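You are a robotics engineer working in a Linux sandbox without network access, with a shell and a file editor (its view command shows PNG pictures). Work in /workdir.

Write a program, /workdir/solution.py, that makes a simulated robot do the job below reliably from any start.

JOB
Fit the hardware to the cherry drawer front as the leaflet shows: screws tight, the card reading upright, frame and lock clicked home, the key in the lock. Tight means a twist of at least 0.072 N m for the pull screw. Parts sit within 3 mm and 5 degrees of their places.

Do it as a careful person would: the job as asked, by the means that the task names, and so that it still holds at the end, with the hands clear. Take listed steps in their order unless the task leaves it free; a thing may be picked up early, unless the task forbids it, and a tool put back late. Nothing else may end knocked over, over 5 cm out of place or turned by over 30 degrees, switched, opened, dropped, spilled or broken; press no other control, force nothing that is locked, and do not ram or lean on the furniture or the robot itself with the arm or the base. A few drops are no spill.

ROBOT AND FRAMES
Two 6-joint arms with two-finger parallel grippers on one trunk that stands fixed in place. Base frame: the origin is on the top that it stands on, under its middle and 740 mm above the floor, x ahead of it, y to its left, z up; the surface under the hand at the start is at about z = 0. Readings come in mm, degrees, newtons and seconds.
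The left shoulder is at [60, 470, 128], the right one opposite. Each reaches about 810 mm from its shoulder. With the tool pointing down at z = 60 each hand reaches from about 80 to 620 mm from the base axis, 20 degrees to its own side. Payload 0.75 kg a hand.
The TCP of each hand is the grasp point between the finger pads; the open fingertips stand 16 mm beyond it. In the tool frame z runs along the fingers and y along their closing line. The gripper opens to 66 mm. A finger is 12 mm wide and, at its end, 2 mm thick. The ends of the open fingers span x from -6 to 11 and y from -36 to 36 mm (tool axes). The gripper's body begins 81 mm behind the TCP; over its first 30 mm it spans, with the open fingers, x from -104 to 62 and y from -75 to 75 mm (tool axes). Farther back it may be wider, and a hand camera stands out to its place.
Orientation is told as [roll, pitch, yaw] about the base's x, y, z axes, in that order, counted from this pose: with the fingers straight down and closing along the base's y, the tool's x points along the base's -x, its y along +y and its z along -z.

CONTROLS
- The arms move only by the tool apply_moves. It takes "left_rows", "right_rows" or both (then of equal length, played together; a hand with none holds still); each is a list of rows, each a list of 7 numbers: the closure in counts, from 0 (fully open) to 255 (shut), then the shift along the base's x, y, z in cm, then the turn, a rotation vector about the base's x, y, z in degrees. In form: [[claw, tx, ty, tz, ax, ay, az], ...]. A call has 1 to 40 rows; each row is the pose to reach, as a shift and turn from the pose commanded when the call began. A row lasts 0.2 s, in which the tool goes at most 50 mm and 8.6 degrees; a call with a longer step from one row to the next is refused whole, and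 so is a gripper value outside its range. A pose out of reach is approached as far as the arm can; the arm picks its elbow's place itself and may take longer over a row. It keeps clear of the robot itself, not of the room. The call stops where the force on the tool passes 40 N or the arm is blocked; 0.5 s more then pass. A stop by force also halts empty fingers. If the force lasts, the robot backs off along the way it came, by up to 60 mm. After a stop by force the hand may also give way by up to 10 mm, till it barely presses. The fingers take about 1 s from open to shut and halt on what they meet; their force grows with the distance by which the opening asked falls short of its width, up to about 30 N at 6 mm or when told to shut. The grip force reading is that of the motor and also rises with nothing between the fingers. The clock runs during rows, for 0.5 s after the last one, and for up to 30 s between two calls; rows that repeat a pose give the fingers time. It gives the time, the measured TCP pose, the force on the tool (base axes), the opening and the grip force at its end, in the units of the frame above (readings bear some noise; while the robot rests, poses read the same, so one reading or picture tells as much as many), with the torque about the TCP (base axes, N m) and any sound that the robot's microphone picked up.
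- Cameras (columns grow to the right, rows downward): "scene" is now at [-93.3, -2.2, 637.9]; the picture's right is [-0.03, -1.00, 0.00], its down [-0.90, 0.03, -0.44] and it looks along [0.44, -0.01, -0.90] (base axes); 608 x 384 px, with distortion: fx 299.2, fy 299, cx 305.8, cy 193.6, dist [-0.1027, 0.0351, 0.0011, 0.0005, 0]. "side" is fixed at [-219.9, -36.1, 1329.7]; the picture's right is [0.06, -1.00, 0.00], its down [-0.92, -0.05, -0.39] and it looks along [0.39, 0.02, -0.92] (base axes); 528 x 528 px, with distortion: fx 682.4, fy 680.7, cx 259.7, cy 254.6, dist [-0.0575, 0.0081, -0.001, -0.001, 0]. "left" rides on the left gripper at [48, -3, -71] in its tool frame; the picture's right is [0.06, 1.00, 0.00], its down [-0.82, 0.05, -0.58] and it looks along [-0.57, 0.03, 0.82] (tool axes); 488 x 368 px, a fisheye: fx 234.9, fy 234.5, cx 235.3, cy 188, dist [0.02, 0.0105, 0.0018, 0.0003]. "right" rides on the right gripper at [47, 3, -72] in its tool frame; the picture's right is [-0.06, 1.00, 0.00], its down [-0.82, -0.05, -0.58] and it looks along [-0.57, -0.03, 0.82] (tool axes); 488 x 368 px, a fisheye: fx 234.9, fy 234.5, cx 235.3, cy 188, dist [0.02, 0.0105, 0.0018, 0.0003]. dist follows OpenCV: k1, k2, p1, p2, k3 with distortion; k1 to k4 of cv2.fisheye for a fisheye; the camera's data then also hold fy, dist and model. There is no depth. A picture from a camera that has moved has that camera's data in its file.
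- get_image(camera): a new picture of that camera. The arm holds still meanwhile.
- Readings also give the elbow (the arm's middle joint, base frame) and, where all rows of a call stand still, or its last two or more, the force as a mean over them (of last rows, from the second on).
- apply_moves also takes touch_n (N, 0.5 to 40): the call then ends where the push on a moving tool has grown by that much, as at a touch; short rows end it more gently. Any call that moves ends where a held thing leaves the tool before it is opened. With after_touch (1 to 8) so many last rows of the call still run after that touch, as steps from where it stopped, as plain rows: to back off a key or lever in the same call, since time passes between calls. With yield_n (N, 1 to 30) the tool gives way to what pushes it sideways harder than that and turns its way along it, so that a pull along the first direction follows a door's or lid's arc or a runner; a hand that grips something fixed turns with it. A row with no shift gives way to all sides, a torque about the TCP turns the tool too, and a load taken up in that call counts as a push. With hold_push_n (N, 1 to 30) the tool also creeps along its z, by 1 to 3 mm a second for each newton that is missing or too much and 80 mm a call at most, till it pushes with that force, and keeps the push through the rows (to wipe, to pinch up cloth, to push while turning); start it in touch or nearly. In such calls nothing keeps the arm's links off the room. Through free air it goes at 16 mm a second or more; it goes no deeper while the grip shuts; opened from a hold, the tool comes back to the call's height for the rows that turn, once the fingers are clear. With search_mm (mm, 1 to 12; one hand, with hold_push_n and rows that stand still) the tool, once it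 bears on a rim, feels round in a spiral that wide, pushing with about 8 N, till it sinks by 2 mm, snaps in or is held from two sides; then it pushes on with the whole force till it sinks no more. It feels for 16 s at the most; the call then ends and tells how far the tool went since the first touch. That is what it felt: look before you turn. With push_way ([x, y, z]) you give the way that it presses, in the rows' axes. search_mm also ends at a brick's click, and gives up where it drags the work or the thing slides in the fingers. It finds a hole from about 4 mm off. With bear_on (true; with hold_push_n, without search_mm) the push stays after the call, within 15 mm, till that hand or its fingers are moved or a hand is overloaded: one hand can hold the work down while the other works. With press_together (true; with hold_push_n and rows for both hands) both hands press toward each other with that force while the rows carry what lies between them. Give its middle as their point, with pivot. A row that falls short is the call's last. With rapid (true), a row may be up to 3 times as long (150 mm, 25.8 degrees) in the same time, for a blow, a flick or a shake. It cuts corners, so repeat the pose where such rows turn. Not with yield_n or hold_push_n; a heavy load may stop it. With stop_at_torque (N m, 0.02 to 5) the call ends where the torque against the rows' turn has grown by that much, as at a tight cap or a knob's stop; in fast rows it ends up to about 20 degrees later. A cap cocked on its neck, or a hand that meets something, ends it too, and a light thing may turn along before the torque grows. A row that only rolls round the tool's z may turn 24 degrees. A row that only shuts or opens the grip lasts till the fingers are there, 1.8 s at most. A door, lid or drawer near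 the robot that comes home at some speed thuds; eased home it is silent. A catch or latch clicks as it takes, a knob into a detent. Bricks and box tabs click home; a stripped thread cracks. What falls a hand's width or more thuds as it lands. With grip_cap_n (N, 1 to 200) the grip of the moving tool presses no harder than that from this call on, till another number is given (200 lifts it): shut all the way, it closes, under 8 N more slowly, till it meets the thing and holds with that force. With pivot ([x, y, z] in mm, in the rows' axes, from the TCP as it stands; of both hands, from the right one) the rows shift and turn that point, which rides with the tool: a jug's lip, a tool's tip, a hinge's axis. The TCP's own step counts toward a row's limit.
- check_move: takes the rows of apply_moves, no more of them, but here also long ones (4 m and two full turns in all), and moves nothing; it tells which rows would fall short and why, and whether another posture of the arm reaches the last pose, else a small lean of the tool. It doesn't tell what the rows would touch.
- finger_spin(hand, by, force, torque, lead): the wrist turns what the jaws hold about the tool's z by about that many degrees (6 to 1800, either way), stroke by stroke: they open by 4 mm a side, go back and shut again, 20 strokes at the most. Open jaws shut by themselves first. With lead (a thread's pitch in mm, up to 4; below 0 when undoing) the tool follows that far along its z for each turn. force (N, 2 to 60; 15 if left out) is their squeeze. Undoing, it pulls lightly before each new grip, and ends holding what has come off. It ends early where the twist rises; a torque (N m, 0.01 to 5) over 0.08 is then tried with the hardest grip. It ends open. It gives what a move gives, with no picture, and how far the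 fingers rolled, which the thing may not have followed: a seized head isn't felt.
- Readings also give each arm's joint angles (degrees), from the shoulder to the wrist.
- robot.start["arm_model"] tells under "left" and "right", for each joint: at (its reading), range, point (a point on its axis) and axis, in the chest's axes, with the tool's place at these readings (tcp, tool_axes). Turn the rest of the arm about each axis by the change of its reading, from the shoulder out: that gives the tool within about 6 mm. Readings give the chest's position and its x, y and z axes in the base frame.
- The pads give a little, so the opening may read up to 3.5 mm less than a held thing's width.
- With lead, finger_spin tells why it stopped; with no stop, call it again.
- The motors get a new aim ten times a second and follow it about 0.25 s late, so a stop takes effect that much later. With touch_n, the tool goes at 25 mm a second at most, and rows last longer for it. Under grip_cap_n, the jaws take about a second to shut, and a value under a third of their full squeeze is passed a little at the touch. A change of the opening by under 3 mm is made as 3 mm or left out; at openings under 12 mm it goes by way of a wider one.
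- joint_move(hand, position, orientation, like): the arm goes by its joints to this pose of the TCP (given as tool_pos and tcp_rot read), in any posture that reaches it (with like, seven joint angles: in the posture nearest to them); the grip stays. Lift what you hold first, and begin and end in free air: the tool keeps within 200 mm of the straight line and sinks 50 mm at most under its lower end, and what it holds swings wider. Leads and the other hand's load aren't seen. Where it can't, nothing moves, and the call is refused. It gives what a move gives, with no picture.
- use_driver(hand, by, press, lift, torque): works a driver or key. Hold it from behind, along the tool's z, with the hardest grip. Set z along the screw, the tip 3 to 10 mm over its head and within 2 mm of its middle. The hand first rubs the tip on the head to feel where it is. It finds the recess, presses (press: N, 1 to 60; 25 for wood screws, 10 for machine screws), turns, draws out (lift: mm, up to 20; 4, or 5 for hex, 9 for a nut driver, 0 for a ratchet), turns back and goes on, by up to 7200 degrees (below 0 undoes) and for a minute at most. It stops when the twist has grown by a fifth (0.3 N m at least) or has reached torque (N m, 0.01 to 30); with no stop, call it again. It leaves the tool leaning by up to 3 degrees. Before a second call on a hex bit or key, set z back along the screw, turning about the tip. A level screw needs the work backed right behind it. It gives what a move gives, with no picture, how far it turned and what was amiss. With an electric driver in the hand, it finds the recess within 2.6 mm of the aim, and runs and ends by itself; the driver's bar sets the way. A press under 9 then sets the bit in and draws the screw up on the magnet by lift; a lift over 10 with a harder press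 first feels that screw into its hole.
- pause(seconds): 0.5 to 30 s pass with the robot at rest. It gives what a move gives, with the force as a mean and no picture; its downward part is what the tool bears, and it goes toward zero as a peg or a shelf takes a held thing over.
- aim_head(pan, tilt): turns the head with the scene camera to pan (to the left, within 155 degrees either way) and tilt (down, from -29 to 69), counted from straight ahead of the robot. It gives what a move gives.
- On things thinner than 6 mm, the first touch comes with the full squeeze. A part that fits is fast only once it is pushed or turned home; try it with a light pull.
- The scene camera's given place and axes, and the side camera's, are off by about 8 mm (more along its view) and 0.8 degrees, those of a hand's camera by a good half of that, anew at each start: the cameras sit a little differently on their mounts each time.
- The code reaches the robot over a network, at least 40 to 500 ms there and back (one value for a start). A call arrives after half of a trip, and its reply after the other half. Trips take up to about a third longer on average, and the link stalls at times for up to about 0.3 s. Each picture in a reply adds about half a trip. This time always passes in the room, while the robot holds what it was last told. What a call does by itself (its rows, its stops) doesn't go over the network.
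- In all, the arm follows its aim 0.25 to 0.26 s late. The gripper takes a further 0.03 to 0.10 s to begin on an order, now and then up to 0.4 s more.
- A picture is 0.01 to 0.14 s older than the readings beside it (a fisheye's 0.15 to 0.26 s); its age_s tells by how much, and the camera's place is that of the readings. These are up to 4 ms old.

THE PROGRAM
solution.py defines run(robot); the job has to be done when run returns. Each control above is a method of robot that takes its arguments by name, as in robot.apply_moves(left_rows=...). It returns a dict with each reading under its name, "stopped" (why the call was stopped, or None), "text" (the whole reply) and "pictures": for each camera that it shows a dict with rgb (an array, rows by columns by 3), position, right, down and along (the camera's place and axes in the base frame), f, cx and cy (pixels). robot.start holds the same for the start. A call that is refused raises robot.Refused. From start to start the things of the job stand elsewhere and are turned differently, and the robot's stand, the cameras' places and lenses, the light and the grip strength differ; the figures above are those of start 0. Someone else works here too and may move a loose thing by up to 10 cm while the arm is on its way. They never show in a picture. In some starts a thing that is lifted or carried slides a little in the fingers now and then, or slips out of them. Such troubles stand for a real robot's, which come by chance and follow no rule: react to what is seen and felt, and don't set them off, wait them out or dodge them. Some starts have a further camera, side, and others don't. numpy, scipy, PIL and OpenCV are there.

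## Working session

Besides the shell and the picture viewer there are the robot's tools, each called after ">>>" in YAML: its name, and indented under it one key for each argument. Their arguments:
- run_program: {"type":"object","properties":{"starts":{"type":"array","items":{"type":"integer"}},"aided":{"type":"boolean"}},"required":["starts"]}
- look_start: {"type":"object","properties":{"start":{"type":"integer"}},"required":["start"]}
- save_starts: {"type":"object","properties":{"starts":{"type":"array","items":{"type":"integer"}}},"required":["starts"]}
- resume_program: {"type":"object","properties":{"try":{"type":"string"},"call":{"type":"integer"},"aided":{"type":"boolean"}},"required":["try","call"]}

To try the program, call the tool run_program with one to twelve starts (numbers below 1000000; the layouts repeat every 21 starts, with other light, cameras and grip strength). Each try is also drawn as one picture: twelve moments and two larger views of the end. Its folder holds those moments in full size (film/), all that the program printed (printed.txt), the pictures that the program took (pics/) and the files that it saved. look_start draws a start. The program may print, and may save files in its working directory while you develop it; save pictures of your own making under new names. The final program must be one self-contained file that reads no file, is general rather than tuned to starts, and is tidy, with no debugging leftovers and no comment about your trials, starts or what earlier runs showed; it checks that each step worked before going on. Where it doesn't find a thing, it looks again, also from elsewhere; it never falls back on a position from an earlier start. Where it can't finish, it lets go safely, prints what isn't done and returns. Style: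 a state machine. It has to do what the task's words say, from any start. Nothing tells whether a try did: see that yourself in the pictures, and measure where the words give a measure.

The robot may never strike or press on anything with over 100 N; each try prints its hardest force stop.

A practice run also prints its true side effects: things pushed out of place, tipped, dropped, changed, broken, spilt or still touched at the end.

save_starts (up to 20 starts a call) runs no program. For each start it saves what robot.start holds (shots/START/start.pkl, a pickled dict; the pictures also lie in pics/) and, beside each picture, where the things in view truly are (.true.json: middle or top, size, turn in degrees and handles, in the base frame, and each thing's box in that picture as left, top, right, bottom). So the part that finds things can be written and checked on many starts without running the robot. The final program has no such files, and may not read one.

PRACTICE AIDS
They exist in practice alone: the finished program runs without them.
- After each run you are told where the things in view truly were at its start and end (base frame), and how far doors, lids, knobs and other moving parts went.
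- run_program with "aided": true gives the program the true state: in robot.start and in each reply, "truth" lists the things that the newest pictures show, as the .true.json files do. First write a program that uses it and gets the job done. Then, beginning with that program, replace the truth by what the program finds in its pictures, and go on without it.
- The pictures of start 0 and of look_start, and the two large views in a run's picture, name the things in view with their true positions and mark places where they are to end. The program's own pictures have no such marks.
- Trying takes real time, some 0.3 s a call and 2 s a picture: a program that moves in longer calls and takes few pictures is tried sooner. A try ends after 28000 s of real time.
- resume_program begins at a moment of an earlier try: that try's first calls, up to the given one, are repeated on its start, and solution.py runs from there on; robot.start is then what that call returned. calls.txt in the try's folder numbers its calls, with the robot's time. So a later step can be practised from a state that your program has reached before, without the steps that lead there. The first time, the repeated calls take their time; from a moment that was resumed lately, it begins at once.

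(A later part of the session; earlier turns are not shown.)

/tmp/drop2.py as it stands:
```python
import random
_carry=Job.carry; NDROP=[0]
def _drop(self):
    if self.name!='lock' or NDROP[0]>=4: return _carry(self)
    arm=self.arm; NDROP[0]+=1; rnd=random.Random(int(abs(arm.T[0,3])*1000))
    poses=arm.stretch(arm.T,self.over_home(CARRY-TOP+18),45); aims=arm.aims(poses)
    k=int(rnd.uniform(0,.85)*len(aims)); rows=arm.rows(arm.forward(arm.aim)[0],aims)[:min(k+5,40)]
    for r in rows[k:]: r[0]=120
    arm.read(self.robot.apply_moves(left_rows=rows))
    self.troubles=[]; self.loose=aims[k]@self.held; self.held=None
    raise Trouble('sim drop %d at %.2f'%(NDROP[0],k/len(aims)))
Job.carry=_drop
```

```bash
cd /workdir && sed -i 's/NDROP\[0\]>=4/NDROP[0]>=2/' /tmp/drop2.py && python3 build.py extra=/tmp/drop2.py && cat src/70_job.py
```

```text
# ---------------------------------------------------------------- the job

ROUGH = (20, 20, 12, 3, 3, 4)       # how far off a thing's pose may be at a hand's first look
NEAR = (4, 4, 3, .6, .6, 1)         # and after the hand has come closer
LEVEL = (20, 20, 4, .2, .2, 4)      # and where too little of it shows to tell its tilt
FINGERTIPS = box((-4.8, 4.8), (0,), (TIP,))
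LEANS = sorted(box(spaced(4, 2), spaced(4, 2), (0,)), key=norm)     # how a camera may be tilted from its readings
CARRY = 72                          # parts and fingertips are carried at least this high
TUCKS = 8                           # tries to tuck a flat part in before it is taken up again
PATIENCE = 7                        # troubles that are put up with in one step
TIGHT, WRIST_FRICTION = .072, .1    # N m: the twist that a screw has to bear, and what the reading may add to it


class Missing(Trouble):
    """A thing is not where it was last seen."""

    def __init__(self, name):
        super().__init__(f'the {name} is not where it was')
        self.name = name


class Astray(Trouble):
    """A part shows on the front, but not quite at its place."""


class Job:
    """The state machine. Each state is a method that returns the name of the next one."""

    def __init__(self, robot):
        self.robot = robot
        self.left, self.right = Arm(robot, 'left'), Arm(robot, 'right')
        self.done = []          # steps of the leaflet that are done
        self.name = None        # the present step
        self.grasped = None     # pose of the held thing in tool axes as the fingers closed
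        self.held = None        # and at the newest look; None for an empty hand
        self.loose = None       # pose of the present part if it is neither on its stand nor in the hand
        self.touches = 0        # how often it has been tucked in, pressed or pinched since it was last taken
        self.troubles = []      # those of the present step, each with the state that it came up in
        self.slack = [SCREW_X, -SCREW_X]        # where screws stand that are not tight yet
        self.docked = None      # pose of the screwdriver in its stand

    @property
    def part(self):
        return PARTS[self.name]

    @property
    def arm(self):
        """The arm on the side where the present part is kept."""
        return self.left if self.name in PARTS and self.part.stand == 'board' else self.right

    @property
    def places(self):
        return self.arm.places

    @property
    def screw(self):
        return self.slack[-1]

    # ---- getting about

    def clearance(self, T):
        """The gap between the working hand at T and the two screwdrivers in their stand."""
        local = apply(inv(T) @ self.right.places['driver'], UPRIGHTS[:, :3])
        return min((norm(local - np.clip(local, *corners), axis=1) - UPRIGHTS[:, 3]).min()
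                   for corners in hand_boxes(max(66 - CLAW_STEP * self.arm.claw, self.arm.width)))

    def travel(self, arm, goal):
        """Take a hand to a pose, by a detour if the straight way leads near the screwdrivers."""
        start = arm.T
        need = min(25, self.clearance(start), self.clearance(goal)) - 2

        def cost(stops):
            poses = [T for A, B in zip([start] + stops, stops) for T in arm.stretch(A, B, 60)]
            return (sum(norm(B[:3, 3] - A[:3, 3]) for A, B in zip([start] + stops, stops))
                    + 100 * max(need - min(map(self.clearance, poses)), 0)
                    + 20 * max(max(max(10 - arm.spare(T), 150 - arm.reach(T), 0) for T in poses[:-1]), 0))

        routes = [[goal]]
        if cost([goal]) > norm(goal[:3, 3] - start[:3, 3]) + 1:
            for x, y, z in box(spaced(140, 70), spaced(140, 70), (0,)).tolist() + [(0, 0, 170)]:
                routes += [[shift(x, y, z) @ start, goal], [shift(x, y, z) @ goal, goal]]
        arm.go(*min(routes, key=cost), step=45)

    def park(self, *arms):
        """Raise these hands and swing them aside, out of the head camera's view."""
        for arm in arms:
            side = np.sign(arm.shoulder[1])
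            home = hand_down(240, 470 * side, 285, 0)
            if norm(arm.T[:3, 3] - home[:3, 3]) > 30:
                up = shift(y=80 * (arm is self.left and self.name == 'tightening'), z=max(110 - arm.T[2, 3], 0)) @ arm.T
                y = max(up[1, 3], 280) if arm is self.left else min(up[1, 3], -130)
                arm.go(up, hand_down(min(up[0, 3], 250), y, 270, heading(arm.T)), home, step=48)

    # ---- looking

    def survey(self, *names):
        """Find these things with the head camera."""
        self.park(self.right, self.left)
        missing = list(names)
        for pan, tilt in ((0, 60), (-25, 55), (25, 55)):
            self.robot.aim_head(pan=pan, tilt=tilt)
            view = View(self.robot.get_image(camera='scene')['pictures']['scene'])
            maps = colour_maps(view, mat_tint(view))
            for name in list(missing):
                if name in self.places:
                    yaws = heading(self.places[name]) + spaced(60, 5)
                else:
                    yaws = spaced(85, 5) - 45 if name == 'front' else spaced(180, 5)
                T, _ = spot(view, maps, LOOKS[name], yaws=yaws)
                x, y = T[:2, 3]
                T, score = spot(view, maps, LOOKS[name], (x - 220, x + 220, y - 220, y + 220), 2.5,
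                                heading(T) + spaced(4, 1))
                if score > .4:
                    self.left.places[name] = self.right.places[name] = T
                    missing.remove(name)
            if not missing:
                return
        raise Trouble('could not find: ' + ', '.join(missing))

    def locate(self, arm, name, model, wide=False, view=None, spread=None):
        """Measure a thing's pose with a hand's camera, starting from where it was last seen."""
        view, last, fits = view or arm.look(), arm.places[name], []
        if wide:
            view.T = arm.tilt(arm.leans.get(name, arm.lean) @ arm.lean.T) @ view.T
        else:
            starts = last, search([(view, model[::2])], last, spaced(9, 1.5), spaced(9, 1.5), blur=2)
            T, match = best(fit([(view, model)], T, spread or NEAR) for T in starts)
            fits.append((T, match + .08 * (match > .55)))
        for lean in LEANS[:1] if spread is LEVEL else LEANS:
            if fits and max(match for _, match in fits) > .74:
                break
            T = turned(rotation(lean), view.T[:3, 3]) @ last
            T = search([(view, model[::2])], T, spaced(45, 3), spaced(45, 3), yaws=spaced(12, 2))
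            fits.append(fit([(view, model)], T, spread or ROUGH, (10, 7, 5, 3, 2, 1.5)))
        T, match = best(fits)
        if match < .55:
            raise Missing(name)
        fix = arm.level(T)
        view.T, arm.places[name], arm.leans[name] = fix @ view.T, fix @ T, arm.lean
        note('lean', rotvec(arm.lean))
        return arm.places[name]

    def target(self):
        """Where the present part belongs, in the base frame."""
        return self.places['front'] @ self.part.home

    def offset(self, T):
        """The shift and turn of the present part, standing at T, from its place."""
        off = inv(self.target()) @ T
        return np.r_[off[:3, 3], rotvec(off[:3, :3])]

    def near(self):
        """Whether the loose part lies about at its place."""
        off = self.offset(self.loose)
        return norm(off[:3]) < 12 and abs(off[5]) < max(self.part.turn, 12)

    def snapped(self):
        """Whether the present part has been heard to click home."""
        return self.name in SNAP_SPAN and 'snap' in self.arm.sounds

    def gripping(self):
        """Whether the fingers stand as wide as the thing that they should hold."""
        return -3.6 < self.arm.width - (self.part.width if self.name in PARTS else DRIVER_WIDTH) < 2

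    def feel(self):
        """Measure how the part sits in the hand, where it may have slid down. Returns the picture, with it left out."""
        arm, part, view = self.arm, self.part, self.arm.look()
        if not self.gripping():
            raise Trouble(f'the {self.name} has slipped out of the fingers')
        # Close over the keyhole, the key's blade cannot be told from it.
        if self.name != 'key' or norm(self.offset(arm.T @ self.held)[:3]) > part.entry + 12:
            last = arm.T @ self.grasped @ shift(z=(inv(self.grasped) @ self.held)[2, 3])
            pads = (*apply(inv(self.grasped), (0, 0, TIP - 5))[:2], part.body[:, 2].max() - 5.5)
            # The pull's round bar can roll between the pads.
            rolls, sway = (spaced(4, 4), .7) if self.name == 'pull' else ((0,), 1.5)
            fits = [fit([(view, part.shank)], last @ shift(z=z) @ turned(rotation((roll, 0, 0)), pads),
                        (.4, sway, 3, *part.swivel), pivot=pads) for z in (0, -4, -8) for roll in rolls]
            T, match = max(fits, key=lambda found: found[1] - .015 * norm(found[0][:3, 3] - last[:3, 3]))
            if match > .5:
                self.held = inv(arm.T) @ T
            note('held', (inv(self.grasped) @ self.held)[:3, 3], rotvec((inv(self.grasped) @ self.held)[:3, :3]), match)
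        view.hide(arm.T @ self.held, part.body, 2)
        arm.point = apply(self.held, (0, 0, part.body[:, 2].min()))
        return view

    def sight(self, wide=False):
        """Look at the held part and the front. Returns the part's shift and turn from its place."""
        view = self.feel()
        self.locate(self.arm, 'front', front_edges(self.done), wide, view)
        if self.part.hole is not None:
            T, match = fit([(view, self.part.hole)], self.target(), (.6, .6, .01, .01, .01, .01), (3, 2, 1.5))
            self.places['front'] = T @ inv(self.part.home)
        note('   off', self.offset(self.arm.T @ self.held))
        return self.offset(self.arm.T @ self.held)

    def look_past(self, view):
        """Measure the front's pose round the part that lies on it."""
        clear = view.hidden.copy()
        for T in (self.target(), self.loose):
            view.hide(T, self.part.body, 6)
        self.locate(self.arm, 'front', front_edges(self.done), view=view)
        view.hidden = clear

    def inspect(self):
        """Look at the part where it lies on the front. Returns its shift and turn from its place."""
        part, view = self.part, self.arm.look()
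        self.look_past(view)
        last = self.target() @ planar(*self.offset(self.loose)[[0, 1, 5]] * (1, 1, part.turn < 90))
        starts = self.target(), self.loose, search([(view, part.edges)], last, spaced(8, 1), spaced(8, 1), blur=1.5)
        spread = (2, 2, .4 if self.name == 'ring' else 2, .4, .4, 2)
        T, match = best(fit([(view, part.edges)], T, spread) for T in starts)
        note('   lies', self.offset(T), match)
        if match < .45:
            raise Trouble(f'the {self.name} is not at its place')
        self.loose = T
        return self.offset(T)

    def look_round(self):
        """A picture from the working hand, with the fitted parts and the waiting key left out."""
        view = self.arm.look()
        for name in set(self.done) & set(PARTS):
            view.hide(self.places['front'] @ PARTS[name].home, PARTS[name].body)
        if self.name != 'key':
            view.hide(self.places['board'] @ PARTS['key'].rest, PARTS['key'].body)
        return view

    def look_down(self, yaw):
        """Such a picture from close over the loose part."""
        self.arm.claw = 0
        self.travel(self.arm, self.arm.vantage((*self.loose[:2, 3], TOP), yaw, 75))
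        return self.look_round()

    def spot_lock(self, view, height):
        """Find the fallen lock's middle, which lies this high, near where it was."""
        T, score = find_steel(view, (*self.loose[:2, 3], height), 45)
        note('steel', T[:3, 3], score)
        if score < .5:
            raise Trouble('the lock is not where it lay')
        return T

    def feel_driver(self):
        """Measure how the screwdriver sits in the hand. Returns the picture, with it left out."""
        arm, view = self.right, self.right.picture()
        if not self.gripping():
            raise Trouble('the screwdriver has slipped out of the fingers')
        pairs, pads = [(view, DRIVER_FACE)], apply(inv(self.held), (0, 0, 0))
        T = search(pairs, arm.T @ self.held, spaced(5, 1), spaced(5, 1), blur=2)
        T, _ = fit(pairs, T, (2, 2, .3, 1, 1, 2), (8, 5, 3, 2, 1.5), pads)
        pairs.append((view, DRIVER_CROSS))
        starts = T, search(pairs, T, spaced(1, .5), spaced(1, .5), spaced(9, .5) - 5, blur=2)
        T, match = best(fit(pairs, T, (2, 2, 2, 1, 1, 2), pivot=pads) for T in starts)
        if match < .55:
            raise Trouble('the right camera does not show the screwdriver clearly')
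        self.held = inv(arm.T) @ T
        arm.point = self.held[:3, 3]
        note('driver', arm.point, match)
        for body in DRIVER_BODIES:
            view.hide(T, body, 1)
        return arm.look(view)

    def watch(self, azimuth=None):
        """A picture of the bit from between the left fingers, with its pose counted from the front."""
        arm = self.left
        if azimuth is not None:
            goal = arm.places['front'] @ planar(self.screw, PULL_ROW, azimuth - 90) @ grasp(-87, 46, 0, 28)
            arm.go(*([shift(y=70, z=70) @ goal, goal] if norm(arm.miss(goal)) > 250 else [goal]))
        view = arm.look()
        front = self.locate(arm, 'front', front_edges(self.done), azimuth is not None, view)
        view.T = inv(front) @ view.T
        return view

    def gauge(self, *views):
        """Find the bit in such pictures, and from that where the front lies for the right arm.
        Two pictures settle it; a single one only trims it. Returns the bit's tip in the front's frame."""
        driver = self.right.T @ self.held
        T = inv(self.places['front']) @ driver
        toward = [(inv(T) @ view.T)[:2, 3] for view in views]
        pairs = [(view, moved(planar(0, 0, math.degrees(math.atan2(-y, -x))), DRIVER_BIT))
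                 for view, (x, y) in zip(views, toward)]
        if len(views) > 1:
            T = search(pairs, T, spaced(8, 1), spaced(8, 1), spaced(8, 2), blur=1.2)
        spread = (3, 3, 3, 1.5, 1.5, .01) if len(views) > 1 else (.3, .3, .3, .3, .3, .01)
        T, match = fit(pairs, T, spread, (3, 2, 1.5))
        if match < .5:
            raise Trouble('the left camera does not show the bit')
        self.places['front'] = self.right.level(driver @ inv(T)) @ driver @ inv(T)
        note('bit', T[:3, 3], np.degrees(T[:2, 2]))
        return T[:3, 3]

    # ---- states

    def prepare(self):
        for arm in (self.right, self.left):
            arm.bend()
            self.park(arm)
            arm.calibrate()
        return 'turn_front'

    def turn_front(self):
        """Swing the front round on the mat till both arms reach the places that they serve."""
        self.left.places, self.right.places = {}, {}
< truncated lines 304-536 >
...lat else 'insert'

    def align(self, height, within=.3):
        """Bring the held part this high over its place, looking after every correction."""
        arm = self.arm
        for _ in range(8):
            arm.settle(self.over_home(height), .8 * within, .8, 3, lean=2)
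            off = self.sight()
            tip = (inv(self.target()) @ arm.T @ [*arm.point, 1])[:2]
            if abs(off[5]) > self.part.turn or norm(off[3:5]) > 1.5:
                arm.go(self.over_home(height + 4), step=12)
                self.sight()
            elif abs(tip).max() < within and abs(off[2] - height) < 1.2:
                return

    def lowest(self):
        """How high the part is over its place when the fingertips come down to the rim of its opening."""
        tips = apply(inv(self.held), FINGERTIPS)
        return self.part.body[:, 2].min() + self.part.entry - tips[:, 2].min()

    def lay(self):
        """Hold a flat part over its recess, with the fingertips just clear of the rim."""
        self.align(max(self.part.entry, self.lowest()) + 1)
        return 'let_go'

    def lower(self, height):
        """Lower the held part from this height over its place till it is in or sticks. Returns its new height."""
        last, floor = np.inf, max(self.lowest() + .5, -1)
        while floor + 1.7 < height < last - 1:
            self.arm.nudge(self.arm.miss(self.over_home(max(height - 4.5, floor))))
            last, height = height, self.sight()[2]
        return height

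    def insert(self):
        """Feed a part into its hole, as far as it goes freely."""
        arm, part = self.arm, self.part
        for _ in range(5):
            self.align(part.entry + 2)
            height = self.lower(part.entry + 2)
            for turn in (2.5, -2.5):
                # The lock's flats can catch on the hole under the ring.
                if self.name == 'lock' and height > part.entry / 2:
                    arm.go(self.target() @ planar(0, 0, turn, height - 1.5) @ inv(self.held))
                    height = self.lower(self.sight()[2])
            if height < part.entry / 2:
                return 'let_go'
            if self.name != 'lock':
                # It stands on the rim, which tells how far it is from the camera.
                ray = part.shank[:, :3].mean(0) - apply(inv(self.held), arm.eye[:3, 3])
                self.grasped = self.held = self.held @ shift(*ray * np.clip(part.entry - height, -3, 3) / ray[2])
            arm.nudge((0, 0, 15 if self.name == 'key' else 5 + 4 * (self.name == 'lock')))
            self.sight()
        raise Trouble(f'the {self.name} does not go into its hole')

    def let_go(self):
        arm = self.arm
        arm.grip(self.part.width + 8, grip_cap_n=200)
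        self.loose, self.held, arm.point = arm.T @ self.held, None, np.zeros(3)
        arm.nudge((0, 0, 10))
        arm.go(shift(z=20) @ arm.T)
        return 'check'

    def overhang(self):
        """Where the flat part stands out most beyond its place: how far, the point of its edge, and the way out."""
        off, half = self.offset(self.loose), self.part.body[:, :2].max(0)
        yaw = off[5] * (self.part.turn < 90)
        corners = apply(planar(*off[:2], yaw), box(*np.outer(half, (-1, 1)), (0,)))[:, :2]
        corner, axis = np.unravel_index((abs(corners) - half).argmax(), corners.shape)
        signs, way = np.sign(corners[corner]), np.eye(2)[axis]
        edge = apply(planar(*off[:2], yaw), (*signs * half * np.maximum(way, min(abs(yaw) / 3, .7)), 0))[:2]
        return abs(corners[corner, axis]) - half[axis], edge, way * signs

    def check(self):
        """See how the part lies, and have it tucked in, pressed or taken up again if need be."""
        if self.snapped():
            return 'move_on'
        part, off = self.part, self.inspect()
        if part.flat and self.touches < TUCKS:
            limit = .3 if self.touches < 2 and part.entry > 1 else 1
            if self.overhang()[0] > limit or self.name == 'card' and off[2] > 1:
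                return 'tuck'
        if norm(off[:2]) > part.slack or off[2] > part.slack + 2 or abs(off[5]) > max(3 * part.turn, 2):
            raise Astray(f'the {self.name} lies beside its place')
        return 'press' if self.name in SNAP_SPAN and (off[2] > .9 or not self.touches) else 'move_on'

    def move_on(self):
        self.done.append(self.name)
        self.arm.rise(CARRY + TIP - self.arm.T[2, 3])
        return 'choose'

    def tuck(self):
        """Skim the shut fingertips over the rim where the flat part overhangs it most, so that it drops in."""
        arm, (_, edge, way) = self.arm, self.overhang()
        start = edge + way * (7.8, 5)
        stroke = 3 + edge @ way - self.part.body[:, :2].max(0) @ abs(way) + min(self.part.entry, 1)
        yaw = 180 * round(heading(inv(self.target()) @ arm.T) / 180)

        def tips(height):
            return self.target() @ shift(*start) @ grasp(0, self.part.entry + height, yaw)

        arm.claw, arm.point = 255, np.array([0, 0, TIP])
        arm.go(tips(22), tips(10), step=20)
        self.look_past(arm.look())
        arm.settle(tips(3), .6)
        arm.settle(tips(.7), .8, .4, 4)
        note('tuck', way, (inv(self.target()) @ arm.T @ [*arm.point, 1])[:3])
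        arm.nudge(-self.target()[:3, :2] @ way * stroke)
        note('tuck', stroke, (inv(self.target()) @ arm.T @ [*arm.point, 1])[:3])
        self.touches += 1
        arm.nudge((0, 0, 6))
        return 'stand_off'

    def stand_off(self):
        """Go back to where the part shows clear between the open fingers."""
        self.arm.aim_claw(self.part.width + 8)
        self.arm.go(self.target() @ shift(z=32) @ inv(self.grasped), step=20)
        return 'check'

    def press(self):
        """Press the part down with the fingertips till it snaps home."""
        arm, top = self.arm, self.part.body[:, 2].max()
        arm.aim_claw(SNAP_SPAN[self.name])
        arm.point = np.array([0, 0, TIP])
        arm.go(self.target() @ grasp(0, top + self.offset(self.loose)[2] + 10))
        top += self.inspect()[2]
        arm.settle(self.target() @ grasp(0, top + 2), .4)
        self.touches += 1
        for force in (1, 6, 11, 16):
            arm.push(arm.miss(self.target() @ grasp(0, top - 2)), force)
            if self.snapped():
                break
        arm.push((0, 0, 3), 0)
        arm.go(shift(z=30) @ arm.T)
        if not self.snapped():
            raise Trouble(f'the {self.name} was not heard to snap home')
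        return 'move_on'

    def fetch_driver(self):
        """Take the electric screwdriver from behind and draw it out of its stand."""
        arm, stand, cap = self.right, self.places['driver'], moved(DRIVER_REST, DRIVER_CAP)
        arm.claw, arm.point = 0, np.zeros(3)
        self.park(arm)
        arm.go(arm.vantage(apply(stand, (10, 0, 226)), heading(stand) + 90, 65), step=48)
        view = arm.look()
        stand = self.locate(arm, 'driver', STANDS['driver'], True, view, (20, 20, 12, 1, 1, 4))
        x, y = (inv(stand) @ search([(view, cap)], stand, spaced(24, 1), spaced(24, 1), blur=1.2))[:2, 3]
        self.places['driver'] = stand @ turned(rotation(np.degrees((-y, x, 0)) / 156), (0, 0, 70))
        model = np.vstack([STANDS['driver'], cap])
        T = self.locate(arm, 'driver', model, view=view, spread=ROUGH) @ DRIVER_REST
        for height in (85, 40):
            arm.settle(shift(z=height) @ T @ DRIVER_GRASP, 1.5, 2)
            view = arm.look()
            T = self.locate(arm, 'driver', model, view=view) @ DRIVER_REST
            T = search([(view, DRIVER_CAP)], T, spaced(4, 1), spaced(4, 1), yaws=spaced(14, 2), blur=1.5)
            T, match = fit([(view, DRIVER_CAP)], T, (3, 3, 1, .1, .1, 2))
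            if match < .6:
                raise Trouble('the screwdriver is not in its stand')
        arm.settle(T @ DRIVER_GRASP, 1, 2)
        arm.grip(0, grip_cap_n=200)
        if not self.gripping():
            raise Trouble('the fingers missed the screwdriver')
        self.held, self.docked, arm.load = inv(arm.T) @ T, DRIVER_REST, DRIVER_WEIGHT
        stand = self.locate(arm, 'driver', STANDS['driver'], view=self.feel_driver(), spread=LEVEL)
        self.docked = inv(stand) @ arm.T @ self.held
        note('docked', self.docked[:3, 3], np.degrees(self.docked[:2, 2]))
        arm.go(shift(z=84) @ arm.T, step=20)
        return 'aim_bit'

    def bit_at(self, height):
        """The right hand's pose that has the bit's tip over the next screw, this high above the table."""
        return self.places['front'] @ shift(self.screw, PULL_ROW, height) @ inv(self.held)

    def aim_bit(self):
        """Bring the bit just over the screw's head, watched by the left hand's camera."""
        arm = self.right
        self.left.claw, self.left.point = 0, np.zeros(3)
        arm.go(self.bit_at(82), step=18)
        self.locate(arm, 'front', front_edges(self.done), True, self.feel_driver())
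        arm.go(self.bit_at(50), step=20)
        self.feel_driver()
        self.gauge(self.watch(28), self.watch(-28))
        arm.go(self.bit_at(42), step=12)
        for _ in range(5):
            arm.settle(self.bit_at(SEATED + 5.5), .3, 1, 4, lean=3)
            if norm(self.gauge(self.watch())[:2] - (self.screw, PULL_ROW)) < .55:
                break
        return 'drive'

    def drive(self):
        """Press the bit into the screw; the driver runs by itself till its clutch clicks."""
        arm, seat = self.right, self.bit_at(SEATED)
        arm.sounds, sunk, twists = '', [], []
        for above in (1.5, -1):
            arm.nudge(arm.miss(shift(z=above) @ seat))
            twists.append(arm.reply['right_moment'][2])
        while 'click' not in arm.sounds and (len(sunk) < 3 or sunk[-3] + .4 < sunk[-1] < 9):
            arm.push((*arm.miss(seat)[:2], -1.5), 5)
            sunk.append(arm.miss(seat)[2])
            twists.append(arm.reply['right_moment'][2])
        height = self.gauge(self.watch())[2]
        note('sunk', np.array(sunk), arm.sounds, np.array(twists))
        arm.push((0, 0, 2), 0)
        arm.nudge((0, 0, 10))
        arm.go(self.bit_at(76), step=15)
        if 'click' not in arm.sounds or abs(height - DRIVEN) > 2.5:
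            raise Trouble('the screw did not run in')
        if max(twists) < TIGHT + WRIST_FRICTION:
            raise Trouble('the screw was not felt to tighten')
        self.slack.pop()
        return 'aim_bit' if self.slack else 'return_driver'

    def return_driver(self):
        """Put the screwdriver back into its stand."""
        arm = self.right

        def docked(height):
            return self.places['driver'] @ shift(z=height) @ self.docked @ inv(self.held)

        self.park(self.left)
        self.feel_driver()
        arm.go(shift(z=15) @ arm.T, docked(92))
        self.locate(arm, 'driver', STANDS['driver'], True, self.feel_driver(), LEVEL)
        for height in (76, 70, 55):
            arm.settle(docked(height), .8, 1.5, 4, lean=1.5)
            self.locate(arm, 'driver', STANDS['driver'], view=self.feel_driver(), spread=LEVEL)
            note('dock', arm.miss(docked(height)))
        arm.go(docked(2), step=15)
        arm.settle(docked(0), 1.5, 1.5, 1, lean=3)
        # Still pressed to the bottom of its hole, it would run and swing round as the fingers open.
        arm.push((0, 0, 1), 0)
        note('dock', arm.miss(docked(0)))
        arm.grip(66)
        self.held, arm.load, arm.point = None, 0, np.zeros(3)
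        arm.go(shift(z=110) @ arm.T, step=25)
        if not self.slack:
            self.done.append(self.name)
        return 'choose'

    def withdraw(self):
        """Lift the working hand clear. If it has lost what it held, note where, and open it."""
        arm, before = self.arm, self.arm.T
        if self.held is None:
            arm.grip(min(arm.width + 10, 66), grip_cap_n=200)
        top = 256 if self.held is not None else 274
        arm.rise(top - arm.T[2, 3] if self.name == 'tightening' else min(30, 130 - arm.T[2, 3]))
        if self.held is not None and not self.gripping():
            self.loose, self.held, arm.load = before @ self.held, None, 0
            arm.grip(66, grip_cap_n=200)

    def recover(self):
        """After a trouble: get clear, then take the step up again from a fresh look."""
        state, trouble = self.troubles[-1]
        if self.name is None:
            for arm in (self.left, self.right):
                arm.rise(120 - arm.T[2, 3])
            return 'prepare' if state == 'prepare' else 'turn_front'
        if self.snapped() and self.name not in self.done:
            return 'move_on' if self.held is None else 'let_go'
        self.withdraw()
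        if isinstance(trouble, Missing) and (trouble.name != 'driver' or self.held is None):
            self.survey(trouble.name)
        if self.name in self.done:
            return 'choose'
        if self.name == 'tightening':
            self.park(self.left)
            if self.held is None:
                return 'fetch_driver' if self.slack else 'choose'
            return 'aim_bit' if self.slack else 'return_driver'
        righting = self.name == 'lock' and state in ('insert', 'gather', 'stand_up', 'set_down')
        if self.held is not None:
            return 'set_down' if righting else 'carry'
        # One look can mislead, so a part is taken up again only when a second check has failed.
        if self.loose is None or state == 'check' and [s for s, _ in self.troubles].count('check') % 2 == 0:
            return 'take'
        lost = righting or state in ('check', 'take') and not isinstance(trouble, Astray)
        return 'seek' if lost or not self.near() else 'stand_off'

    def give_up(self):
        """Put down what the hand holds."""
        arm = self.arm
        self.withdraw()
        if self.held is not None and self.name == 'tightening':
            self.return_driver()
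        elif self.held is not None:
            arm.touch_down()
            self.held = None
            self.withdraw()
        return 'finish'

    def finish(self):
        """Take the hands away."""
        self.park(self.right, self.left)
        return 'end'

    def run(self, state='prepare'):
        while state != 'end':
            try:
                state = self.step(state)
            except (Trouble, self.robot.Refused) as trouble:
                print(f'Trouble in {state}: {trouble}')
                self.troubles.append((state, trouble))
                if state == 'finish':
                    state = 'end'
                elif len(self.troubles) <= PATIENCE:
                    state = 'recover'
                else:
                    state = 'give_up' if len(self.troubles) <= PATIENCE + 3 else 'finish'
        left = [name for name in STEPS if name not in self.done]
        print('Not done: ' + ', '.join(left) if left else 'All the hardware is fitted.')

    def step(self, state):
        return getattr(self, state)()


def run(robot):
    Job(robot).run()
```

>>> run_program:
  starts: [109,110,111,112,113,114]
  aided: true

```text
start 109: the program ran to its end; ended at 1061 s after 678 calls; force stops 0; side effects: none; picture: runs/085_start109/film.png
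truly, at the start (base frame, mm): cherry drawer front middle [262.0, -42.0, 10.0], turned -92.0 degrees; pull backplate middle [297.0, 278.0, 26.0], turned -58.0 degrees; drawer pull middle [396.0, 339.0, 31.0], turned -58.0 degrees; label card middle [188.0, -380.0, 31.0], turned -74.0 degrees; lock ring middle [247.0, 247.0, 26.0], turned -58.0 degrees; drawer key middle [279.0, 197.0, 25.0], turned -58.0 degrees; pull screw middle [245.0, -263.0, 32.0], turned -99.0 degrees; pull screw middle [284.0, -270.0, 32.0], turned -99.0 degrees; card frame middle [349.0, 310.0, 16.0], turned -58.0 degrees; drawer lock middle [215.0, 298.0, 16.0], turned -58.0 degrees; electric cross screwdriver middle [497.0, -235.0, 159.0], turned -123.0 degrees; hardware board middle [319.0, 292.0, 14.0], turned -58.0 degrees; way bar (green end pushed in: it drives in; red: o middle [493.0, -233.0, 108.0], slid to 5.0 (shut -5.0, open 5.0); screw block middle [264.0, -266.0, 15.0], turned -99.0 degrees; electric cross screwdriver shaft middle [497.0, -235.0, 55.0], turned to -0.0 degrees (shut 0.0, open 360.0); cross screwdriver middle [452.0, -305.0, 101.0], turned -123.0 degrees
truly, at the end (base frame, mm): cherry drawer front middle [261.0, -10.0, 10.0], turned 14.0 degrees; pull backplate middle [269.0, -44.0, 20.0], turned 14.0 degrees; drawer pull middle [269.0, -44.0, 36.0], turned 14.0 degrees; label card middle [253.0, 20.0, 18.0], turned 14.0 degrees; lock ring middle [365.0, 48.0, 20.0], turned 14.0 degrees; drawer key middle [365.0, 49.0, 31.0], turned 12.0 degrees; pull screw middle [211.0, -58.0, 19.0], turned 0.0 degrees; pull screw middle [327.0, -29.0, 19.0], turned 172.0 degrees; card frame middle [253.0, 21.0, 19.0], turned 14.0 degrees; drawer lock middle [365.0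, 48.0, 16.0], turned -168.0 degrees; card rest middle [189.0, -380.0, 15.0], turned -74.0 degrees; cross screwdriver middle [452.0, -305.0, 101.0], turned -123.0 degrees; hardware board middle [319.0, 292.0, 14.0], turned -58.0 degrees; screw block middle [264.0, -269.0, 15.0], turned -101.0 degrees; electric cross screwdriver middle [498.0, -232.0, 159.0], turned -122.0 degrees; tool block middle [474.0, -271.0, 35.0], turned -123.0 degrees
truly, parts that move: way bar (green end pushed in: it drives in; red: o slides from -5 (shut) to 5 (open) mm: 5 at the start, 5 to 5 on the way, 5 at the end; electric cross screwdriver shaft turns from 0 (shut) to 360 (open) degrees: -0 at the start, -4925.1 to -0 on the way, -4924.7 at the end
480 Trouble in carry: sim drop 1 at 0.67
526 Trouble in carry: sim drop 2 at 0.15
678 All the hardware is fitted.

start 110: the program ran to its end; ended at 892 s after 569 calls; force stops 0; side effects: none; picture: runs/085_start110/film.png
truly, at the start (base frame, mm): cherry drawer front middle [316.0, -47.0, 10.0], turned -112.0 degrees; pull backplate middle [312.0, 271.0, 26.0], turned -92.0 degrees; drawer pull middle [428.0, 266.0, 31.0], turned -92.0 degrees; label card middle [176.0, -336.0, 31.0], turned -55.0 degrees; lock ring middle [253.0, 273.0, 26.0], turned -92.0 degrees; drawer key middle [252.0, 213.0, 25.0], turned -92.0 degrees; pull screw middle [263.0, -298.0, 32.0], turned -96.0 degrees; pull screw middle [303.0, -302.0, 32.0], turned -96.0 degrees; card frame middle [373.0, 268.0, 16.0], turned -92.0 degrees; drawer lock middle [256.0, 333.0, 16.0], turned -92.0 degrees; hardware board middle [338.0, 270.0, 14.0], turned -92.0 degrees; electric cross screwdriver middle [444.0, -309.0, 159.0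], turned -94.0 degrees; way bar (green end pushed in: it drives in; red: o middle [440.0, -308.0, 108.0], slid to 5.0 (shut -5.0, open 5.0); electric cross screwdriver shaft middle [445.0, -309.0, 55.0], turned to -0.0 degrees (shut 0.0, open 360.0); screw block middle [283.0, -300.0, 15.0], turned -96.0 degrees; drawer front leaflet middle [685.0, -48.0, 133.0], turned -84.0 degrees
truly, at the end (base frame, mm): cherry drawer front middle [263.0, -19.0, 10.0], turned 6.0 degrees; pull backplate middle [267.0, -53.0, 20.0], turned 6.0 degrees; drawer pull middle [267.0, -53.0, 36.0], turned 6.0 degrees; label card middle [260.0, 13.0, 18.0], turned 5.0 degrees; lock ring middle [374.0, 25.0, 20.0], turned 6.0 degrees; drawer key middle [252.0, 213.0, 25.0], turned -92.0 degrees; pull screw middle [207.0, -59.0, 19.0], turned 10.0 degrees; pull screw middle [326.0, -46.0, 19.0], turned 155.0 degrees; card frame middle [260.0, 13.0, 19.0], turned 6.0 degrees; drawer lock middle [370.0, 33.0, 34.0], turned 4.0 degrees; cross screwdriver middle [439.0, -392.0, 101.0], turned -94.0 degrees; electric cross screwdriver middle [445.0, -306.0, 159.0], turned -94.0 degrees; card rest middle [176.0, -336.0, 15.0], turned -55.0 degrees; way bar (green end pushed in: it drives in; red: o middle [440.0, -307.0, 108.0], slid to 5.0 (shut -5.0, open 5.0); screw block middle [283.0, -301.0, 15.0], turned -97.0 degrees; tool block middle [442.0, -351.0, 35.0], turned -94.0 degrees
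truly, parts that move: way bar (green end pushed in: it drives in; red: o slides from -5 (shut) to 5 (open) mm: 5 at the start, 5 to 5 on the way, 5 at the end; electric cross screwdriver shaft turns from 0 (shut) to 360 (open) degrees: -0 at the start, -4810.3 to -0 on the way, -4810.3 at the end
474 Trouble in carry: sim drop 1 at 0.83
488 Trouble in seek: the lock is nowhere to be seen
502 Trouble in seek: the lock is nowhere to be seen
515 Trouble in seek: the lock is nowhere to be seen
528 Trouble in seek: the lock is nowhere to be seen
541 Trouble in seek: the lock is nowhere to be seen
554 Trouble in seek: the lock is nowhere to be seen
567 Trouble in seek: the lock is nowhere to be seen
569 Not done: lock, key

start 111: the program ran to its end; ended at 1091 s after 707 calls; force stops 0; side effects: none; picture: runs/085_start111/film.png
truly, at the start (base frame, mm): cherry drawer front middle [234.0, -79.0, 10.0], turned -91.0 degrees; pull backplate middle [330.0, 260.0, 26.0], turned -79.0 degrees; drawer pull middle [444.0, 282.0, 31.0], turned -79.0 degrees; label card middle [273.0, -427.0, 31.0], turned -120.0 degrees; lock ring middle [272.0, 250.0, 26.0], turned -79.0 degrees; drawer key middle [284.0, 191.0, 25.0], turned -79.0 degrees; pull screw middle [209.0, -302.0, 32.0], turned -92.0 degrees; pull screw middle [249.0, -304.0, 32.0], turned -92.0 degrees; card frame middle [390.0, 272.0, 16.0], turned -79.0 degrees; drawer lock middle [261.0, 309.0, 16.0], turned -79.0 degrees; hardware board middle [355.0, 265.0, 14.0], turned -79.0 degrees; electric cross screwdriver middle [415.0, -219.0, 159.0], turned -61.0 degrees; way bar (green end pushed in: it drives in; red: o middle [411.0, -222.0, 108.0], slid to 5.0 (shut -5.0,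 open 5.0); cross screwdriver middle [456.0, -291.0, 101.0], turned -61.0 degrees; tool block middle [436.0, -255.0, 35.0], turned -61.0 degrees; screw block middle [229.0, -303.0, 15.0], turned -92.0 degrees
truly, at the end (base frame, mm): cherry drawer front middle [251.0, -19.0, 10.0], turned 2.0 degrees; pull backplate middle [253.0, -53.0, 20.0], turned 2.0 degrees; drawer pull middle [253.0, -54.0, 36.0], turned 2.0 degrees; label card middle [250.0, 13.0, 18.0], turned 2.0 degrees; lock ring middle [365.0, 17.0, 20.0], turned 4.0 degrees; drawer key middle [365.0, 17.0, 31.0], turned 2.0 degrees; pull screw middle [193.0, -56.0, 19.0], turned -15.0 degrees; pull screw middle [313.0, -51.0, 19.0], turned 172.0 degrees; card frame middle [250.0, 13.0, 19.0], turned 2.0 degrees; drawer lock middle [365.0, 17.0, 16.0], turned 3.0 degrees; card rest middle [273.0, -427.0, 15.0], turned -120.0 degrees; screw block middle [226.0, -306.0, 15.0], turned -91.0 degrees; cross screwdriver middle [458.0, -290.0, 101.0], turned -64.0 degrees; electric cross screwdriver middle [423.0, -217.0, 159.0], turned -63.0 degrees; way bar (green end pushed in: it drives in; red: o middle [418.0, -218.0, 109.0], slid to 5.0 (shut -5.0, open 5.0); hardware board middle [355.0, 266.0, 14.0], turned -80.0 degrees
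truly, parts that move: way bar (green end pushed in: it drives in; red: o slides from -5 (shut) to 5 (open) mm: 5 at the start, 5 to 5 on the way, 5 at the end; electric cross screwdriver shaft turns from 0 (shut) to 360 (open) degrees: -0 at the start, -4877.7 to -0 on the way, -4877.4 at the end
474 Trouble in carry: sim drop 1 at 0.32
522 Trouble in carry: sim drop 2 at 0.08
707 All the hardware is fitted.

start 112: the program ran to its end; ended at 1036 s after 637 calls; force stops 0; side effects: none; picture: runs/085_start112/film.png
truly, at the start (base frame, mm): cherry drawer front middle [266.0, -68.0, 10.0], turned -78.0 degrees; pull backplate middle [361.0, 287.0, 26.0], turned -116.0 degrees; drawer pull middle [465.0, 236.0, 31.0], turned -116.0 degrees; label card middle [212.0, -414.0, 31.0], turned -97.0 degrees; lock ring middle [308.0, 314.0, 26.0], turned -116.0 degrees; drawer key middle [282.0, 259.0, 25.0], turned -116.0 degrees; pull screw middle [199.0, -301.0, 32.0], turned -102.0 degrees; pull screw middle [239.0, -309.0, 32.0], turned -102.0 degrees; card frame middle [416.0, 260.0, 16.0], turned -116.0 degrees; drawer lock middle [335.0, 367.0, 16.0], turned -116.0 degrees; hardware board middle [384.0, 276.0, 14.0], turned -116.0 degrees; electric cross screwdriver middle [401.0, -335.0, 159.0], turned -84.0 degrees; way bar (green end pushed in: it drives in; red: o middle [396.0, -336.0, 108.0], slid to 5.0 (shut -5.0, open 5.0); electric cross screwdriver shaft middle [401.0, -335.0, 55.0], turned to -0.0 degrees (shut 0.0, open 360.0); screw block middle [219.0, -305.0, 15.0], turned -102.0 degrees; tool block middle [406.0, -377.0, 35.0], turned -84.0 degrees
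truly, at the end (base frame, mm): cherry drawer front middle [261.0, -19.0, 10.0], turned 15.0 degrees; pull backplate middle [269.0, -52.0, 20.0], turned 15.0 degrees; drawer pull middle [269.0, -53.0, 36.0], turned 15.0 degrees; label card middle [252.0, 12.0, 18.0], turned 14.0 degrees; lock ring middle [363.0, 41.0, 20.0], turned 14.0 degrees; drawer key middle [364.0, 41.0, 31.0], turned 15.0 degrees; pull screw middle [211.0, -67.0, 19.0], turned -30.0 degrees; pull screw middle [327.0, -37.0, 19.0], turned 157.0 degrees; card frame middle [252.0, 12.0, 19.0], turned 15.0 degrees; drawer lock middle [364.0, 41.0, 16.0], turned -166.0 degrees; electric cross screwdriver middle [400.0, -336.0, 159.0], turned -85.0 degrees; cross screwdriver middle [410.0, -418.0, 101.0], turned -84.0 degrees; way bar (green end pushed in: it drives in; red: o middle [396.0, -336.0, 108.0], slid to 5.0 (shut -5.0, open 5.0); card rest middle [212.0, -414.0, 15.0], turned -97.0 degrees; electric cross screwdriver shaft middle [401.0, -335.0, 55.0], turned to -4830.9 degrees (shut 0.0, open 360.0); tool block middle [406.0, -377.0, 35.0], turned -84.0 degrees
truly, parts that move: way bar (green end pushed in: it drives in; red: o slides from -5 (shut) to 5 (open) mm: 5 at the start, 5 to 5 on the way, 5 at the end; electric cross screwdriver shaft turns from 0 (shut) to 360 (open) degrees: -0 at the start, -4830.9 to -0 on the way, -4830.9 at the end
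457 Trouble in carry: sim drop 1 at 0.07
516 Trouble in carry: sim drop 2 at 0.57
637 All the hardware is fitted.

start 113: the program ran to its end; ended at 1206 s after 627 calls; force stops 0; side effects: none; picture: runs/085_start113/film.png
truly, at the start (base frame, mm): cherry drawer front middle [236.0, -57.0, 10.0], turned -114.0 degrees; pull backplate middle [249.0, 285.0, 26.0], turned -62.0 degrees; drawer pull middle [351.0, 339.0, 31.0], turned -62.0 degrees; label card middle [263.0, -351.0, 31.0], turned -91.0 degrees; lock ring middle [197.0, 257.0, 26.0], turned -62.0 degrees; drawer key middle [226.0, 204.0, 25.0], turned -62.0 degrees; pull screw middle [141.0, -298.0, 32.0], turned -93.0 degrees; pull screw middle [181.0, -300.0, 32.0], turned -93.0 degrees; card frame middle [303.0, 313.0, 16.0], turned -62.0 degrees; drawer lock middle [169.0, 310.0, 16.0], turned -62.0 degrees; hardware board middle [272.0, 297.0, 14.0], turned -62.0 degrees; electric cross screwdriver middle [447.0, -277.0, 159.0], turned -84.0 degrees; way bar (green end pushed in: it drives in; red: o middle [442.0, -277.0, 108.0], slid to 5.0 (shut -5.0, open 5.0); electric cross screwdriver shaft middle [448.0, -277.0, 55.0], turned to -0.0 degrees (shut 0.0, open 360.0); screw block middle [161.0, -299.0, 15.0], turned -93.0 degrees; tool block middle [453.0, -319.0, 35.0], turned -84.0 degrees
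truly, at the end (base frame, mm): cherry drawer front middle [260.0, -5.0, 10.0], turned 2.0 degrees; pull backplate middle [261.0, -39.0, 20.0], turned 2.0 degrees; drawer pull middle [261.0, -40.0, 36.0], turned 2.0 degrees; label card middle [260.0, 27.0, 18.0], turned 2.0 degrees; lock ring middle [374.0, 30.0, 20.0], turned -11.0 degrees; drawer key middle [374.0, 31.0, 31.0], turned 2.0 degrees; pull screw middle [201.0, -41.0, 19.0], turned -89.0 degrees; pull screw middle [321.0, -37.0, 19.0], turned 153.0 degrees; card frame middle [259.0, 27.0, 19.0], turned 2.0 degrees; drawer lock middle [374.0, 30.0, 16.0], turned 1.0 degrees; cross screwdriver middle [457.0, -360.0, 101.0], turned -84.0 degrees; card rest middle [263.0, -351.0, 15.0], turned -91.0 degrees; electric cross screwdriver middle [447.0, -278.0, 159.0], turned -84.0 degrees; hardware board middle [270.0, 298.0, 14.0], turned -62.0 degrees; screw block middle [161.0, -301.0, 15.0], turned -92.0 degrees; way bar (green end pushed in: it drives in; red: o middle [442.0, -278.0, 108.0], slid to 5.0 (shut -5.0, open 5.0)
truly, parts that move: way bar (green end pushed in: it drives in; red: o slides from -5 (shut) to 5 (open) mm: 5 at the start, 5 to 5 on the way, 5 at the end; electric cross screwdriver shaft turns from 0 (shut) to 360 (open) degrees: -0 at the start, -4897.1 to -0 on the way, -4897 at the end
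42 Trouble in lift: the left arm was stopped: stopped in row 5 (left hand): the held thing left the too
459 Trouble in carry: sim drop 1 at 0.56
495 Trouble in carry: sim drop 2 at 0.07
627 All the hardware is fitted.

start 114: the program ran to its end; ended at 1172 s after 645 calls; force stops 0; side effects: none; picture: runs/085_start114/film.png
truly, at the start (base frame, mm): cherry drawer front middle [319.0, 46.0, 10.0], turned -87.0 degrees; pull backplate middle [402.0, 339.0, 26.0], turned -87.0 degrees; drawer pull middle [517.0, 346.0, 31.0], turned -87.0 degrees; label card middle [283.0, -262.0, 31.0], turned -115.0 degrees; lock ring middle [343.0, 335.0, 26.0], turned -87.0 degrees; drawer key middle [347.0, 276.0, 25.0], turned -87.0 degrees; pull screw middle [125.0, -170.0, 32.0], turned -113.0 degrees; pull screw middle [161.0, -186.0, 32.0], turned -113.0 degrees; card frame middle [463.0, 342.0, 16.0], turned -87.0 degrees; drawer lock middle [339.0, 395.0, 16.0], turned -87.0 degrees; cross screwdriver middle [411.0, -300.0, 101.0], turned -80.0 degrees; electric cross screwdriver middle [395.0, -218.0, 159.0], turned -80.0 degrees; hardware board middle [428.0, 340.0, 14.0], turned -87.0 degrees; way bar (green end pushed in: it drives in; red: o middle [391.0, -219.0, 108.0], slid to 5.0 (shut -5.0, open 5.0); tool block middle [403.0, -259.0, 35.0], turned -80.0 degrees; electric cross screwdriver shaft middle [396.0, -217.0, 55.0], turned to -0.0 degrees (shut 0.0, open 360.0)
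truly, at the end (base frame, mm): cherry drawer front middle [267.0, 4.0, 10.0], turned -1.0 degrees; pull backplate middle [266.0, -30.0, 20.0], turned -1.0 degrees; drawer pull middle [266.0, -30.0, 36.0], turned -1.0 degrees; label card middle [267.0, 36.0, 18.0], turned -1.0 degrees; lock ring middle [383.0, 33.0, 20.0], turned 7.0 degrees; drawer key middle [347.0, 276.0, 25.0], turned -87.0 degrees; pull screw middle [206.0, -29.0, 19.0], turned -76.0 degrees; pull screw middle [326.0, -32.0, 19.0], turned 126.0 degrees; card frame middle [268.0, 36.0, 19.0], turned -1.0 degrees; drawer lock middle [494.0, 352.0, 28.0], turned 141.0 degrees; cross screwdriver middle [411.0, -300.0, 101.0], turned -80.0 degrees; electric cross screwdriver middle [395.0, -218.0, 159.0], turned -79.0 degrees; way bar (green end pushed in: it drives in; red: o middle [390.0, -219.0, 108.0], slid to 5.0 (shut -5.0, open 5.0); card rest middle [283.0, -262.0, 15.0], turned -115.0 degrees; hardware board middle [427.0, 340.0, 14.0], turned -87.0 degrees; tool block middle [403.0, -259.0, 35.0], turned -80.0 degrees
truly, parts that move: way bar (green end pushed in: it drives in; red: o slides from -5 (shut) to 5 (open) mm: 5 at the start, 5 to 5 on the way, 5 at the end; electric cross screwdriver shaft turns from 0 (shut) to 360 (open) degrees: -0 at the start, -4830.3 to 1.2 on the way, -4830.2 at the end
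493 Trouble in carry: sim drop 1 at 0.80
515 Trouble in stand_up: the fingers missed the lock
538 Trouble in stand_up: the fingers missed the lock
560 Trouble in stand_up: the fingers missed the lock
602 Trouble in set_down: the lock does not stay upright
612 Trouble in gather: the fingers missed the lock
627 Trouble in set_down: the lock does not stay upright
642 Trouble in set_down: the lock does not stay upright
645 Not done: lock, key
```

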